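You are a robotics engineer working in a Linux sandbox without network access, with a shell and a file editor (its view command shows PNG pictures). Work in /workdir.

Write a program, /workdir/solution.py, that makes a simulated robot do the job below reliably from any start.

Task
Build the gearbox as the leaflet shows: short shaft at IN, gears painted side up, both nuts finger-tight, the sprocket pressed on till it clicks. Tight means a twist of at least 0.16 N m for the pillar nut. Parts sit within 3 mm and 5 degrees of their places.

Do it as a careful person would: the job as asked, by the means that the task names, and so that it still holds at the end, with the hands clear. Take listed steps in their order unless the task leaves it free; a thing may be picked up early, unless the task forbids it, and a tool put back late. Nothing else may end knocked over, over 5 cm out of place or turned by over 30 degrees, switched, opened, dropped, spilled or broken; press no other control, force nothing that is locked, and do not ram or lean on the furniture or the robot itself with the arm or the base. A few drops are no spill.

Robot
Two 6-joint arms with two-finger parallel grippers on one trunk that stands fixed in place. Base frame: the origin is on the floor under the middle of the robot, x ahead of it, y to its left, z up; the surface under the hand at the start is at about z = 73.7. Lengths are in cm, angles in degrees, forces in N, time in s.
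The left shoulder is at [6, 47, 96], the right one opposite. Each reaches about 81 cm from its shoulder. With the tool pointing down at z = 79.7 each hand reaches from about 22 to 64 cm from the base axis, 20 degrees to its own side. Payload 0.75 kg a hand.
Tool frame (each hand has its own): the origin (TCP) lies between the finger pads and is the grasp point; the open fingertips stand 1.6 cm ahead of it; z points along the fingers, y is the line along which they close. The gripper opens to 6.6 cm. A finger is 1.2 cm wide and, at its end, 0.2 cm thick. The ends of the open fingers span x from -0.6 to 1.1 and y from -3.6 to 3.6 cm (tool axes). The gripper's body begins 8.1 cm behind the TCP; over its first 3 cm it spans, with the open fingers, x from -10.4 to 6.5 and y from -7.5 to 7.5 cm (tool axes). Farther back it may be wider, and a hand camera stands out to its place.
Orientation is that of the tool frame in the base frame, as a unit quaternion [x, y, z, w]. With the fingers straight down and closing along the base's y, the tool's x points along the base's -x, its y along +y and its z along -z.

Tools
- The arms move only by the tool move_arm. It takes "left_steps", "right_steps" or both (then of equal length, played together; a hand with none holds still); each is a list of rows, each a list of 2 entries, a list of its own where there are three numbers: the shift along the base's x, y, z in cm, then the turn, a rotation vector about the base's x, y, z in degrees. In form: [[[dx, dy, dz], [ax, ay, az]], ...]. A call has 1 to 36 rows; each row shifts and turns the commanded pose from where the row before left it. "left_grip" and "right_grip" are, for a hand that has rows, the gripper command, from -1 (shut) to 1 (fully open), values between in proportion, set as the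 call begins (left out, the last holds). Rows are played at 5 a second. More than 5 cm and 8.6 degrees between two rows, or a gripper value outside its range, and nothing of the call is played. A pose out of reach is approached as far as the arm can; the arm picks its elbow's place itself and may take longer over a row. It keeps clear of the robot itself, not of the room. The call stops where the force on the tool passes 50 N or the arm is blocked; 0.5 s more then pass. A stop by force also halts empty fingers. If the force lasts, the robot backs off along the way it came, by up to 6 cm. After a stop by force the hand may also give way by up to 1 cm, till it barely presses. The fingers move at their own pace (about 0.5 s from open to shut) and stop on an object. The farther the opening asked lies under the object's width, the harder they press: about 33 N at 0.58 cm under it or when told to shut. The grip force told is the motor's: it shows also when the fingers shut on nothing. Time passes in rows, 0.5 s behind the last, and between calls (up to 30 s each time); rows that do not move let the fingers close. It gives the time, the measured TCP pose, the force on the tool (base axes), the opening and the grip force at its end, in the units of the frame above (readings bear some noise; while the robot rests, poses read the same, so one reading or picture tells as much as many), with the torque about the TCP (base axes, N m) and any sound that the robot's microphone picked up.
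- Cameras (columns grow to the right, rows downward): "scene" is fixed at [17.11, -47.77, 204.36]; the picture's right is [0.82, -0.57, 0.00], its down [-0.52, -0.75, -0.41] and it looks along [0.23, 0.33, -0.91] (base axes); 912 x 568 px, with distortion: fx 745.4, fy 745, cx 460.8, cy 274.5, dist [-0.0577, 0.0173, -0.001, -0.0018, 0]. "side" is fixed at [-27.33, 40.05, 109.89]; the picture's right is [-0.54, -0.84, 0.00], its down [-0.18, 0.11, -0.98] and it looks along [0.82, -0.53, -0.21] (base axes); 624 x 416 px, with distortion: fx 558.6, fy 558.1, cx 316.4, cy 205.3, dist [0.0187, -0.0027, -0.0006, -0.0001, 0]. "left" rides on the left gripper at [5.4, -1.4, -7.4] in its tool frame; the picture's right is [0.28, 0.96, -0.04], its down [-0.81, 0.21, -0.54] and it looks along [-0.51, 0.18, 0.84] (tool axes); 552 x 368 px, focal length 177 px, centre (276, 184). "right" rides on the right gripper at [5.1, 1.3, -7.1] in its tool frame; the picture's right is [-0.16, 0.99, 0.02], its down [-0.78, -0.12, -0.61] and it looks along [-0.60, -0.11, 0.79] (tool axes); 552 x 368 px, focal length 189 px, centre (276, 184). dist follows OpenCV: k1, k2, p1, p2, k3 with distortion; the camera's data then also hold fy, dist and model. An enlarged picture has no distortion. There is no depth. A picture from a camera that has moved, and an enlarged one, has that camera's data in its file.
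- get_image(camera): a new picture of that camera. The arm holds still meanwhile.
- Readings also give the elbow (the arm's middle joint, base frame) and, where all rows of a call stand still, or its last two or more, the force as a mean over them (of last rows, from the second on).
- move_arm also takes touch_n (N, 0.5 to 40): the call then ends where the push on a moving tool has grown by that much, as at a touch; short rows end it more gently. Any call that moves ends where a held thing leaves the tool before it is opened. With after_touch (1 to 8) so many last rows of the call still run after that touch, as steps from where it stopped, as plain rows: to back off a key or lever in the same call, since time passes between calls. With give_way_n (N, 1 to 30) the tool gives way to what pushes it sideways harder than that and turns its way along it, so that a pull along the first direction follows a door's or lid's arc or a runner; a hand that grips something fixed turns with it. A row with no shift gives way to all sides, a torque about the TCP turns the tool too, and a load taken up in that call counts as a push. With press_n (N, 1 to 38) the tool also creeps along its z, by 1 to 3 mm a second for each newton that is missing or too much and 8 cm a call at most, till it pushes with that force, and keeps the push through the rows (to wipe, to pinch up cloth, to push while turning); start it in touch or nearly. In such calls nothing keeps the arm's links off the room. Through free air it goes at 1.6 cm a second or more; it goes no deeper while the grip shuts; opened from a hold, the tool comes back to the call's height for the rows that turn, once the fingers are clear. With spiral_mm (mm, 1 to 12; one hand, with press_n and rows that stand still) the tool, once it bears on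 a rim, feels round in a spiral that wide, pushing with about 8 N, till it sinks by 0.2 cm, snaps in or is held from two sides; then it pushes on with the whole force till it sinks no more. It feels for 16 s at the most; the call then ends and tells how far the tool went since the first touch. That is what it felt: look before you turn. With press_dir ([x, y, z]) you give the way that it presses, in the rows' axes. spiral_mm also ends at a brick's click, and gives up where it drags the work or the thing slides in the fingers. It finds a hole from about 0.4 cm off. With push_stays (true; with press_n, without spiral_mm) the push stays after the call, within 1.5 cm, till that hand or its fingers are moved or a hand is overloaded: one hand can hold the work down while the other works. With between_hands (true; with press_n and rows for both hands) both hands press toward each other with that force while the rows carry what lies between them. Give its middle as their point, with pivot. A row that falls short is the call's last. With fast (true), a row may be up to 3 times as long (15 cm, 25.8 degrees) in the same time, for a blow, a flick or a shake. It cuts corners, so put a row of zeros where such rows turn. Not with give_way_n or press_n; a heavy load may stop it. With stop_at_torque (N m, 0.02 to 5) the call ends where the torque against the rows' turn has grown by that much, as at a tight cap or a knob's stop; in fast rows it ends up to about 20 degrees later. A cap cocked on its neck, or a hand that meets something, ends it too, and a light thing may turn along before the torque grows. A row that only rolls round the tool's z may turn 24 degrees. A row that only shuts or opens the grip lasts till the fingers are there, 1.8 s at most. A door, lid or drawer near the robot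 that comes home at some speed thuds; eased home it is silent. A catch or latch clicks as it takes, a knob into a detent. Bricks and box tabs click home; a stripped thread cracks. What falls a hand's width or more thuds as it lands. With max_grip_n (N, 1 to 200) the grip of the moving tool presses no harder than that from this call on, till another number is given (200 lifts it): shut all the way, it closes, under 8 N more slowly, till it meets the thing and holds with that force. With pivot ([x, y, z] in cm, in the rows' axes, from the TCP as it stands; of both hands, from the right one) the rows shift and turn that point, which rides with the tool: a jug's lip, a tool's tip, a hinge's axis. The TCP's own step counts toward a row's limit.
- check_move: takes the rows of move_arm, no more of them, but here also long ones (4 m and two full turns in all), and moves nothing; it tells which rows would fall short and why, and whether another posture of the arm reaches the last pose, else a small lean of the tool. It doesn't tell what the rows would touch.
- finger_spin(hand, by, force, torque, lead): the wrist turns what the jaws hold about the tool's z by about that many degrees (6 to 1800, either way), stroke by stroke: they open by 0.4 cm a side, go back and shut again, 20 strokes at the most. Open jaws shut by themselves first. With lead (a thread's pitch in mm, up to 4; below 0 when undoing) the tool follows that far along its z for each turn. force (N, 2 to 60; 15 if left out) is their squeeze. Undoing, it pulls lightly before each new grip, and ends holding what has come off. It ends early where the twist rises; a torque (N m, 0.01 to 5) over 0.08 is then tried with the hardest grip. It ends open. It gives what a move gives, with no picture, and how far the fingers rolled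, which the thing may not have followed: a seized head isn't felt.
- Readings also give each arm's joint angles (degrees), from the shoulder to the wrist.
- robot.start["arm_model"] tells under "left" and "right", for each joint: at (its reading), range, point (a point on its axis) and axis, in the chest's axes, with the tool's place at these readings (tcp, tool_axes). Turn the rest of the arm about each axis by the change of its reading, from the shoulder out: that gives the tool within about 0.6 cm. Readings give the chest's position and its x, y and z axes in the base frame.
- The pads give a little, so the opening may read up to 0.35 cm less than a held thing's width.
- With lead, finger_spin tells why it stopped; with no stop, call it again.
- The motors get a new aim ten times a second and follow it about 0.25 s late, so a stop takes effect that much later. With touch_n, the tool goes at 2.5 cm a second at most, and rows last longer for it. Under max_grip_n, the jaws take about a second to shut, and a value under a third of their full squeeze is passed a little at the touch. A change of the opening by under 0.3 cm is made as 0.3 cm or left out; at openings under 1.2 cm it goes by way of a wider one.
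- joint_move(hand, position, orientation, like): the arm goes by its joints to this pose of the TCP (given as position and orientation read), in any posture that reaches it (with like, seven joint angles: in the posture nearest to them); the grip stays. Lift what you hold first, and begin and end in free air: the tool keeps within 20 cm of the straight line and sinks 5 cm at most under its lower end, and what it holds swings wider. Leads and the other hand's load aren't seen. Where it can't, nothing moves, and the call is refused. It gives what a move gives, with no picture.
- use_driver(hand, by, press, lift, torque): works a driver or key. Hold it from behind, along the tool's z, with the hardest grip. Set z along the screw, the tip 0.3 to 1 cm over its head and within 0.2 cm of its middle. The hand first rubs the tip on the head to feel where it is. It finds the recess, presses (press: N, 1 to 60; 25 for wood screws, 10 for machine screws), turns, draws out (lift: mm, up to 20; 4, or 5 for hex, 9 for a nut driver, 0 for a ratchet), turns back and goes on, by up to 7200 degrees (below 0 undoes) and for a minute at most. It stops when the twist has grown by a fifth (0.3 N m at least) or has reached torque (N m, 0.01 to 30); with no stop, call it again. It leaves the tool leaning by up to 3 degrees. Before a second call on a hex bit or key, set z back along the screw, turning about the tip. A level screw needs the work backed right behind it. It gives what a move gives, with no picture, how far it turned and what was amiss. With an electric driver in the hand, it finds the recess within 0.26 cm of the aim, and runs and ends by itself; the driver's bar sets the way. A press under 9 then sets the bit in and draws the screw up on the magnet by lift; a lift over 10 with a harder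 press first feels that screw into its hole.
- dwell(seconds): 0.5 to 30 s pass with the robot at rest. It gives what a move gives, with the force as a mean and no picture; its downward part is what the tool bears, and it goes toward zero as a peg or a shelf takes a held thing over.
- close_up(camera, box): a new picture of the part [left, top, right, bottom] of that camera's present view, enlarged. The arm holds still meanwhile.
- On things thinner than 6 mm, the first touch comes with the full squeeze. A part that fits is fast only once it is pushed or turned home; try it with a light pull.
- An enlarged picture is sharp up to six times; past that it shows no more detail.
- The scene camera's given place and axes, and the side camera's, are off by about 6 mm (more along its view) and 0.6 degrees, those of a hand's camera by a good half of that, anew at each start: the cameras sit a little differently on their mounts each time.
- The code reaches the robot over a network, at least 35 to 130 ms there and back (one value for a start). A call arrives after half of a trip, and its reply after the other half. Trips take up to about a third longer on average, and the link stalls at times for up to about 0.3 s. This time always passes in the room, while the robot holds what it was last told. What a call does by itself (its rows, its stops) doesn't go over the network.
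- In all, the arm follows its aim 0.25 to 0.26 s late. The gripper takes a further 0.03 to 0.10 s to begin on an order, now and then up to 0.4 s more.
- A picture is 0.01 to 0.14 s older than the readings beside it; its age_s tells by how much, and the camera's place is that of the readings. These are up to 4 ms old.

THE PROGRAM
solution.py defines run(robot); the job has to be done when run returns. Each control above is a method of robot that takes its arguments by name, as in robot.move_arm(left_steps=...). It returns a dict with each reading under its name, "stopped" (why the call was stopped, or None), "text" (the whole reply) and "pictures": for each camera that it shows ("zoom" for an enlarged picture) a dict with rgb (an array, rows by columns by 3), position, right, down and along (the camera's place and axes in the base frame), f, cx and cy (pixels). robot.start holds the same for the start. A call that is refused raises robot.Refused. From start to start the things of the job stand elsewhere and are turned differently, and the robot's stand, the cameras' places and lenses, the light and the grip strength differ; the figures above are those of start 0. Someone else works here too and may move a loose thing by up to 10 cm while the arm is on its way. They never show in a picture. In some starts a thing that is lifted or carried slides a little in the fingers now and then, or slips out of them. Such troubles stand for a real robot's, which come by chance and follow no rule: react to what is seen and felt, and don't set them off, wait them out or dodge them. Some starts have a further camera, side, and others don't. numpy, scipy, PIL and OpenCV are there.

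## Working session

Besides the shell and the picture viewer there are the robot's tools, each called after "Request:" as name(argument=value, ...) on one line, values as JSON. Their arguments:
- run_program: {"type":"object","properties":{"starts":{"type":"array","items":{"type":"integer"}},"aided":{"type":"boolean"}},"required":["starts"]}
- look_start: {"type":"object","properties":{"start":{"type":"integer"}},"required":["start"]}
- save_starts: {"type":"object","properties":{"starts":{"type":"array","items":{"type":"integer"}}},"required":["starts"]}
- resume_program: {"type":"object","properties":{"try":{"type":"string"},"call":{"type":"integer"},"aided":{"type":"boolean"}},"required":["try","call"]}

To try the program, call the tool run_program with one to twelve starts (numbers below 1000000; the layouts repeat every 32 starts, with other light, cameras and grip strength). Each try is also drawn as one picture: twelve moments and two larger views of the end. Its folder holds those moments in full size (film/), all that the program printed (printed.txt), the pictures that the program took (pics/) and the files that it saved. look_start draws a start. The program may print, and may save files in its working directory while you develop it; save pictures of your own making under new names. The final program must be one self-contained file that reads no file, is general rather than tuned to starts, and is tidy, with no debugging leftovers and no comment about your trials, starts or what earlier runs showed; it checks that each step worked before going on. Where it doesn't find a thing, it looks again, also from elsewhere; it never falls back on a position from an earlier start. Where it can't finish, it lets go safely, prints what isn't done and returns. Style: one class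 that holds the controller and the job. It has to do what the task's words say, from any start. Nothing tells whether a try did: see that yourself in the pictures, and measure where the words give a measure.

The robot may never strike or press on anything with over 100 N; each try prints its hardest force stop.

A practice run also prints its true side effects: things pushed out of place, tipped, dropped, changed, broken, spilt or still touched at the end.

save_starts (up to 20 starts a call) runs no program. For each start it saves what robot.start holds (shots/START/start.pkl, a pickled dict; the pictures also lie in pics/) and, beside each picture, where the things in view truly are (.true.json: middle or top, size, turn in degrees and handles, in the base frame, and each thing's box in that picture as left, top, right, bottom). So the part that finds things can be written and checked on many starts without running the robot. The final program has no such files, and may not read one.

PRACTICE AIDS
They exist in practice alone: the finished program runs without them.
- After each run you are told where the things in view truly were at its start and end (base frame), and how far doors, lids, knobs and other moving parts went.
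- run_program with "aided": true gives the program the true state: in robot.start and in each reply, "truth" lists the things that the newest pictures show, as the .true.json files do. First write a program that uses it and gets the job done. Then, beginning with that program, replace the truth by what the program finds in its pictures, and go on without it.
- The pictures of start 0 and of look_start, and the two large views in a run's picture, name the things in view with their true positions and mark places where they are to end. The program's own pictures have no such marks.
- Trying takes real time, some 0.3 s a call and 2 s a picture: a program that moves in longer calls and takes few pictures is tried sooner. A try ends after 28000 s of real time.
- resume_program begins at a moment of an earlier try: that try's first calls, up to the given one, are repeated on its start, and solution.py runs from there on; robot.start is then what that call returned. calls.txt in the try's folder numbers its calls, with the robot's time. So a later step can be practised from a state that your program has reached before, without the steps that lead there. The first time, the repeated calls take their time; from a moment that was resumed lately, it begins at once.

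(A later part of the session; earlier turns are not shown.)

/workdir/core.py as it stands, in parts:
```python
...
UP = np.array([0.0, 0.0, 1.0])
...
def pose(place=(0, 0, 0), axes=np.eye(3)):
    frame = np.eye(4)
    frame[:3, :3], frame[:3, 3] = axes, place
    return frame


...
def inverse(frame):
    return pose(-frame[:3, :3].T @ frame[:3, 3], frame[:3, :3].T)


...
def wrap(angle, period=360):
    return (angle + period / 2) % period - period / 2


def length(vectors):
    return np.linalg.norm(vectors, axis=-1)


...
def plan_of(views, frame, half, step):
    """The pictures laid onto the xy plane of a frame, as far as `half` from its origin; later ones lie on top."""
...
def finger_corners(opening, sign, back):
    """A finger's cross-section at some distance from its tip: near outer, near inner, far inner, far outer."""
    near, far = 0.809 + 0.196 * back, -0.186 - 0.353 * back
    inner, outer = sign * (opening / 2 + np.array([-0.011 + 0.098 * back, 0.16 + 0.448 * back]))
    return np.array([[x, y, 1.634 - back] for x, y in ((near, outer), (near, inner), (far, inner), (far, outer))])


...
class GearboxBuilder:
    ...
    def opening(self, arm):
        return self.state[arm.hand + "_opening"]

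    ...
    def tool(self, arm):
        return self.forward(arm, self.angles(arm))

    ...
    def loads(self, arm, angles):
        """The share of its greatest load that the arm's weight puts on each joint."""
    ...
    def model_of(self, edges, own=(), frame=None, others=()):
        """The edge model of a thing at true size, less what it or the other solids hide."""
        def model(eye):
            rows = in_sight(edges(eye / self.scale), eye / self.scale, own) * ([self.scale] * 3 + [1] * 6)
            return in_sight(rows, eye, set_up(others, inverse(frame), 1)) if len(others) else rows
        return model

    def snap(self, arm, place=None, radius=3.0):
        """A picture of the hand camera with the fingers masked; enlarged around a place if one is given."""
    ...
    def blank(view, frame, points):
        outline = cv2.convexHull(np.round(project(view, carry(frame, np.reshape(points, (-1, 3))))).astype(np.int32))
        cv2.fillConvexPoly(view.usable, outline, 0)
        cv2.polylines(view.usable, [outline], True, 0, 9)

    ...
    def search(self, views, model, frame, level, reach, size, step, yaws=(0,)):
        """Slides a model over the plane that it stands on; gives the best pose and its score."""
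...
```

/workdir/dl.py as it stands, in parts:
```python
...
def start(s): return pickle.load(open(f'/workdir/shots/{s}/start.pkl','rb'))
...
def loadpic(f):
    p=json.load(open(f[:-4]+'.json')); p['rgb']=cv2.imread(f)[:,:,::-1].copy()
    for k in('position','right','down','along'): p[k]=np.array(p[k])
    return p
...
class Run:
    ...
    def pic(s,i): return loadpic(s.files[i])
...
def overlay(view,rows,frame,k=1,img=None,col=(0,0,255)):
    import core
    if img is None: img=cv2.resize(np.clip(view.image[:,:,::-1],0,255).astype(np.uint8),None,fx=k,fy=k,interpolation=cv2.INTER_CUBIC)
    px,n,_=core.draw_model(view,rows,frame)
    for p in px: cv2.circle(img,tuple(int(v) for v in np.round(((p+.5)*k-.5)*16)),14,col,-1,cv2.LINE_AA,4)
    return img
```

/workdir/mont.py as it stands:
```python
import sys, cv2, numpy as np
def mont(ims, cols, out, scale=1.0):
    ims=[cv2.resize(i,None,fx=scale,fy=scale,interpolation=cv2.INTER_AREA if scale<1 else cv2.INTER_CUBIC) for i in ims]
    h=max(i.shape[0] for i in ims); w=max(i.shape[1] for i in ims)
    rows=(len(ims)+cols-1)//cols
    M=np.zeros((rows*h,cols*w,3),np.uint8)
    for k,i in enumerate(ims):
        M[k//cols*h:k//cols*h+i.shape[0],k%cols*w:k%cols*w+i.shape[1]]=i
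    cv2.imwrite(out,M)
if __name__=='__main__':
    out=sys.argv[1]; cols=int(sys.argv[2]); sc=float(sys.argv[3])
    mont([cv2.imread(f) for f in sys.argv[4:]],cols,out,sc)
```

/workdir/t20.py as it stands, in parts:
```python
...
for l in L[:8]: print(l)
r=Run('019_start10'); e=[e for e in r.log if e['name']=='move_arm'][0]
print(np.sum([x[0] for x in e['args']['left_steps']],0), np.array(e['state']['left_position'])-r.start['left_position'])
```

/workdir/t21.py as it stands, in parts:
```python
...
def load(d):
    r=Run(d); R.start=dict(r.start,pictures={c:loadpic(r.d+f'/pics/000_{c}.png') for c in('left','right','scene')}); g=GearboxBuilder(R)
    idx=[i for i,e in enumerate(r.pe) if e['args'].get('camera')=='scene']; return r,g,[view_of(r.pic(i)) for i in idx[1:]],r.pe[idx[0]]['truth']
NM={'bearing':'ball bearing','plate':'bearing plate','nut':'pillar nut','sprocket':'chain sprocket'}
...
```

```bash
cd /workdir && cat > t22.py <<'E'
from t21 import *
import colorsys
C={}
for d in ['007_start0']+['008_start%d'%k for k in(1,5,8,10,14,18)]:
    r,g,views,T=load('/workdir/runs/'+d); cam=views[0].frame
    for p in [g.parts[i] for i in(2,3,4,5,6,7,8,11,13)]:
        for t in T:
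            if t['name']!=NM.get(p.name,p.name): continue
            F,s=g.search(views,g.model_of(p.edges,p.solids),inverse(cam)@pose([*t['centre'][:2],74]),1.2,2.8,3.5,.08,np.arange(0,p.period or 1,5))
            rad,z={'gear':(p.width/4+.39,1.11),'bearing':(1.28,1.3),'nut':(.51,1.4),'sprocket':(.95,1.5)}[p.shape]
            pl=plan_of(views,F@pose(UP*z*g.scale),3,.04); c=np.median(pl.image[abs(length(pl.grid)-rad*g.scale)<.05],0)
            h,sat,v=colorsys.rgb_to_hsv(*c); C.setdefault(p.name,[]).append('%d/%d/%d'%(wrap(h*360),sat*100,v))
for k,v in C.items(): print(k,*v)
C={}
for s in range(20):
    p=start(s)['pictures']['scene']
    for t in json.load(open(f'shots/{s}/pics/000_scene.true.json'))['things']:
        if 'large' in t['name'] or 'plate' in t['name']:
            l,tp,rr,b=t['box']; im=p['rgb'][tp:b+1,l:rr+1].reshape(-1,3).astype(float); k=np.argsort(im.max(1)-(im.min(1) if 'large' in t['name'] else 0))[-len(im)//5:]
            h,sat,v=colorsys.rgb_to_hsv(*np.median(im[k],0)); C.setdefault(t['name'],[]).append('%d/%d'%(wrap(h*360),sat*100))
for k,v in C.items(): print(k,*v)
E
python3 t22.py
```

```text
small red gear 6/61/169 -1/69/145 -6/65/179 9/74/172 6/63/170 6/63/131 -2/57/129
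large red gear 7/67/249 -1/69/165 -5/69/221 7/69/203 6/64/209 3/54/164 -1/61/153
large yellow gear 59/61/254 44/80/201 46/86/216 52/75/247 54/66/218 50/56/208 44/58/207
small yellow gear 59/55/254 44/80/181 46/85/193 51/72/236 51/65/188 49/58/191 44/55/199
small blue gear -143/50/254 -137/70/167 -144/80/166 -136/68/210 -138/64/190 -136/64/164 -136/64/196
large blue gear -140/54/254 -138/74/176 -145/77/236 -136/65/253 -140/62/227 -136/63/201 -136/63/204
bearing -177/3/154 -142/3/204 10/4/143 -126/7/130 179/7/186 179/7/195 96/1/195 62/5/144 158/5/118 130/3/115 -146/10/167 -159/6/185 -144/11/141 -138/9/112
nut 57/43/235 44/61/192 41/62/177 43/58/202 42/58/124 45/57/144 38/55/151 36/58/125 43/55/144 43/57/149 43/56/126 47/44/213 42/49/166 39/54/129
sprocket -130/14/130 -126/14/100 -159/16/116 -141/13/115 -141/18/113 -135/19/92 -135/21/134
large red gear 6/51 -1/69 0/59 7/74 -3/62 -5/69 -2/58 10/70 7/70 -4/66 5/67 -6/61 1/71 -4/70 3/53 -14/62 11/72 3/55 -1/60 5/61
large yellow gear 49/72 45/75 47/71 56/57 44/73 46/85 52/53 54/26 52/73 46/69 52/71 46/69 55/69 40/74 53/51 47/73 58/62 48/63 46/55 47/70
large blue gear -134/64 -138/70 -139/63 -135/67 -142/67 -145/76 -141/63 -136/58 -137/64 -144/70 -138/68 -141/66 -139/64 -140/70 -137/61 -143/71 -135/64 -126/36 -136/61 -131/59
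bearing plate -120/3 -12/3 -140/1 -140/13 40/1 132/6 -150/0 -180/0 60/4 84/3 165/2 -145/8 7/5 -10/9 -156/2 -120/5 -161/12 -113/7 -125/7 -78/6
```

```bash
cd /workdir && cat cal.py && sed -n 1,60p t13.py | cut -c1-330
```

```text
# bundle adjustment of model dimensions
from dl import *
from core import *
def adjust(shots,model,D,fixed=(),iters=(6,4,3,2,2),free=[30]*6):
    # shots: list of [views, frame]; model(D,eye)->(rows,solids)
    keys=[k for k in D if k not in fixed]
    for reach in iters:
        n=len(keys); H=np.zeros((n+6*len(shots),)*2); g=np.zeros(len(H)); allr=[]
        for si,(views,F) in enumerate(shots):
            eye=inverse(F)[:3,3]; rows,sol=model(D,eye); rows=np.c_[rows,np.arange(len(rows))]
            dP=[]
            for k in keys:
                r2=model({**D,k:D[k]+1e-5},eye)[0]; dP.append((r2[:,:3]-rows[:,:3])/1e-5 if len(r2)==len(rows) else 0*rows[:,:3])
            dP=np.array(dP); vis=in_sight(rows,eye,sol)
            for v in views:
                px,nm,seen=draw_model(v,vis,F)
                if not len(seen): continue
                off,st=find_edges(v,px,nm,seen[:,6:9],reach); P=carry(F,seen[:,:3]); side=nm*v.focal/P[:,2:]
                way=np.column_stack([side,-(side*P[:,:2]).sum(1)/P[:,2]])@F[:3,:3]
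                J=np.zeros((len(seen),len(H))); J[:,:n]=np.einsum('knj,nj->nk',dP[:,seen[:,-1].astype(int)],way)
                J[:,n+6*si:n+6*si+6]=np.hstack([way,np.radians(np.cross(seen[:,:3],way))])
                w=st**2/(st**2+60)/(1+(off/(.4*reach))**2)**2
                H+=J.T*w@J; g+=J.T@(w*off); allr+=list(off[st>5])
        H+=np.diag(np.r_[np.full(n,30.),np.tile(1/np.square(free),len(shots))])
        x=np.linalg.solve(H,g)
        for k,d in zip(keys,x): D[k]+=d
        for si,s in enumerate(shots): d=x[n+6*si:n+6*si+6]; s[1]=s[1]@pose(d[:3],turn(d[3:]))
    sd=np.sqrt(np.diag(np.linalg.inv(H)))*.5
    print('median res',np.median(np.abs(allr)).round(2),' '.join('%s=%.3f(%.0f)'%(k,D[k],e*1000) for k,e in zip(keys,sd)))
from cal import *
import t7
C=pickle.load(open('tmp/cams.pkl','rb')); mounts=t7.mounts
R={st:Run('007' if st==0 else 'runs/008_start%d'%st) for st in C}
def shots_of(name,model,D,yaws=(0,),zooms=(1,2),far=9):
    out=[]
    for st,(s,W,cams) in C.items():
        r=R[st]; T=[t for t in r.start['truth'] if t['name']==name]
        if name=='holder':
            a,b=[[t for t in r.start['truth'] if t['name']==n][0] for n in('short shaft','long shaft')]
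            T=[dict(centre=(np.array(a['centre'])+b['centre'])/2,yaw=heading(np.array(a['centre'])-b['centre'])-90)]
        for t in T:
          for i,cam in cams.items():
            c=np.array(t['centre']); c[2]=W[2,3]
            if length((cam[:3,3]-c)[:2])>far: continue
            vs=[view_of(r.pic(i+k)) for k in zooms]
            for v in vs: t7.fmask(v,mounts[st,r.pe[i]['tag'][1]],3.3)
            best=None
            for y in yaws:
                F=inverse(cam)@pose(c)@about_z(t['yaw']+y); F[:3,3]/=s
                M=lambda e:in_sight(model(D,e)[0],e,model(D,e)[1])
                f=fit_edges(vs[:1],M,F,[1,1,.001,.001,.001,10],(8,6,4,3)); f=fit_edges(vs,M,f.frame,[1,1,.001,.001,.001,10],(4,3))
                if best is None or f.support>best.support: best=f
            if best.count>40 and best.support>.25: out.append([vs,best.frame])
    return out
def gear(N,tone): return lambda D,e:(np.vstack([circle(.07*N-D['m'],D['z'],tone,count=48),circle(D['h'],D['hz'],-np.array(tone)),circle(D['c'],1.4,DARK)]),[solid(0,0,.9,1,1.35)]*0)
def bearing(D,e): return np.vstack([circle(D['o'],D['oz'],ANY),circle(D['a'],D['z'],DARK),circle(D['b'],1.3,LIGHT),circle(D['c'],1.2,DARK)]),[]
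def nut(D,e): return np.vstack([circle(D['a'],1.4,LIGHT),circle(D['b'],1.4,DARK),circle(D['c'],D['z'],YELLOW)]),[solid(0,0,.7,.4,1.3)]
def plate(D,e): return np.vstack([oblong(D['x'],D['y'],D['z'],LIGHT,trim=.2)]+[circle(D[r],1.2,DARK,(k*D[p],0)) for k in(1,-1) for r,p in(('r','p'),('r2','p2'))]),[]
def sprocket(D,e):
    R=[circle(D['c'],1.4,DARK),circle(D['h'],1.5,LIGHT)]
    for k in range(15):
        A=about_z(24*k); P=carry(A,[[D['r0'],-D['w0'],D['z']],[D['r1'],-D['w1'],D['z']],[D['r1'],D['w1'],D['z']],[D['r0'],D['w0'],D['z']]])
        R+=[line(P[0],P[1],DARK,2),line(P[2],P[3],DARK,2),line(*carry(A,[[D['r2'],-.1,D['z']-.1],[D['r2'],.1,D['z']-.1]]),DARK,1)]
    return np.vstack(R),[]
def holder(D,e):
    d=Record(**D); R=[oblong(d.x,d.y,d.z,YELLOW,trim=.2)]; S=[solid(0,0,0,0,d.z-.05,(d.x,d.y))]
    for k,H in((1,8.44),(-1,10.04)):
        c=(0,k*d.p); R+=[circle(d.cr,d.cz,BLUE,c),flanks(d.r,d.cz,H+.2,e,ANY,c,12),circle(d.t,H+d.f,LIGHT,c,16),circle(d.br,d.bz,LIGHT,(k*d.bx,0),12)]; S+=[solid(*c,.6,d.cz,H+.3)]
    return np.vstack(R),S
ims=[]
for name,model,D,fx,kw in [('small red gear',gear(22,RED),dict(m=.23,z=1.3,h=.96,hz=1.3,c=.72),(),{}),('large yellow gear',gear(36,YELLOW),dict(m=.23,z=1.3,h=.96,hz=1.3,c=.72),(),{}),('small blue gear',gear(25,BLUE),dict(m=.23,z=1.3,h=.96,hz=1.3,c=.72),(),{}),
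  ('ball bearing',bearing,dict(o=1.4,oz=1.2,a=1.18,z=1.3,b=.91,c=.62),(),{}),('pillar nut',nut,dict(a=.63,b=.4,c=.8,z=.2),(),{}),('bearing plate',plate,dict(x=8.6,y=2.1,z=1.15,r=1.5,p=2.1,r2=.6,p2=7.4),('p2',),{}),
  ('chain sprocket',sprocket,dict(c=.62,h=1.18,r0=1.75,w0=.32,r1=2.05,w1=.22,r2=2.3,z=.5),('r0','r1'),dict(yaws=(0,6,12,18))),('holder',holder,dict(x=1.8,y=5,z=2.7,p=2.8,cr=.95,cz=3.,r=.6,t=.5,f=.42,br=.5,bz=.6,bx=2.95),(),dict(far=12))]:
    sh=shots_of(name,model,D,**kw); print(name,len(sh),end=' '); adjust(sh,model,D,fx,(4,3,3,2,2),[1,1,.001,.001,.001,10])
    for k in(0,len(sh)//2):
        vs,F=sh[k]; e=inverse(F)[:3,3]; v=vs[0 if name in('holder','bearing plate') else 1]; ims.append(overlay(v,in_sight(model(D,e)[0],e,model(D,e)[1]),F))
mont(ims[8:],3,'tmp/a.png')
```

```bash
cd /workdir && cat >> dl.py <<'E'
def world(run,mark):
    import core
    r=Run(run); d=pickle.loads(pickle.load(open(r.d+'/marks.pkl','rb'))[mark][1])
    class R: pass
    f=lambda c:loadpic(sorted(glob.glob(r.d+f'/pics/*_{c}.png'))[0]); R.start=dict(r.start,pictures={c:f(c) for c in('left','right','scene')}); g=core.GearboxBuilder(R)
    vars(g).update(d['rest'])
    for a,b in zip(g.arms,d['arms']): vars(a).update(b); a.held=g.parts[a.held[0]] if a.held else None
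    for p,b in zip(g.parts,d['parts']): p.frame,p.stage=b[:2]
    def replay(i):
        g.k=i
        def call(name,**k):
            e=r.pe[g.k]; p=r.pic(g.k); g.k+=1; g.state=e['state']; return dict(pictures={c:p for c in('left','right','zoom','scene')})
        g.call=call; g.state=r.pe[i]['state']
    g.replay=replay; g.note=print
    return r,g
E
cat > t23.py <<'E'
from dl import *
from core import *
ims=[]
for run,mark,i in(('019_start10','over',13),('013_start14','l0',37),('013_start0','l1',47)):
    r,g=world(run,mark); a=[a for a in g.arms if a.held][0]; g.replay(i); v=[g.snap(a),g.snap(a,g.tool(a)[:3,3])]; p=a.held; F=inverse(a.mount)@a.hold
    v[1].image[v[1].usable==0]+=[0,25,0]; v[1].image*=1.5; v[1].usable=v[1].bare
    ims.append(overlay(v[1],g.model_of(p.edges,p.solids)(inverse(F)[:3,3]),F,2)[80:660,260:860])
mont(ims,3,'tmp/a.png')
E
python3 t23.py
```

```text
(no output)
```

View /workdir/tmp/a.png

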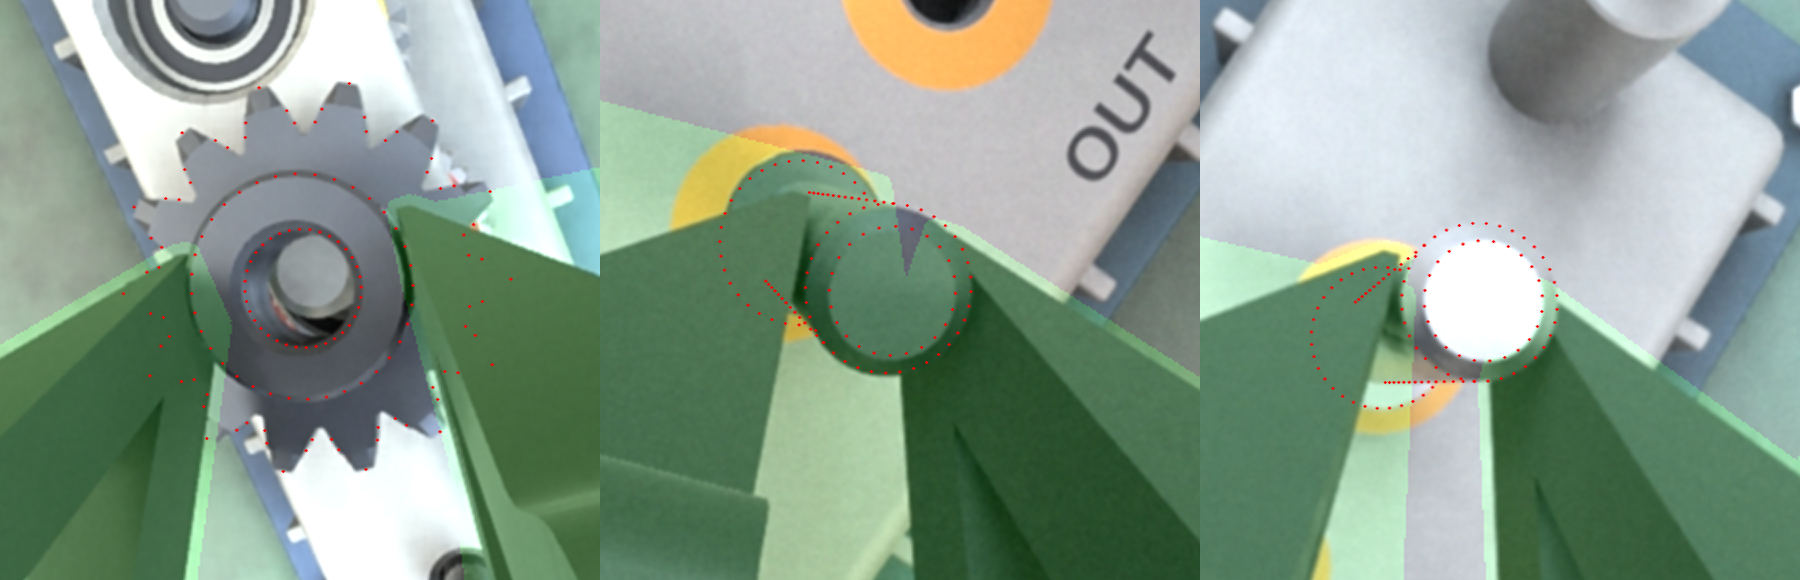

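```bash
cd /workdir && cat > t24.py <<'E'
from dl import *
from core import *
ims=[]
for run,mark,i in(('019_start10','over',13),('013_start14','l0',37),('013_start0','l1',47),('013_start5','l3',67)):
    r,g=world(run,mark); a=[a for a in g.arms if a.held][0]; g.replay(i); v=g.snap(a); v.usable[:]=1; o=g.opening(a); print(a.mount[:3,3])
    for sign in(1,-1):
        g.blank(v,inverse(a.mount),[finger_corners(o,sign,b) for b in(0,6)])
        g.blank(v,inverse(a.mount),[[x,sign*(o/2+y),z] for x,z in((1.7,-3.1),(2.25,-3.5),(2.5,-4.3),(2.5,-6.5),(-2.5,-6.5),(-2.3,-3.2)) for y in(.5,2.7)])
    v.image[v.usable==0]+=[0,25,0]; ims.append(np.clip(v.image*1.5,0,255).astype(np.uint8)[60:,:,::-1])
mont(ims,2,'tmp/a.png',1.3)
E
python3 t24.py
```

```text
[ 4.45  1.68 -6.22]
[ 4.63 -1.68 -7.26]
[ 5.2  -1.35 -7.38]
[ 4.76  1.   -6.75]
```

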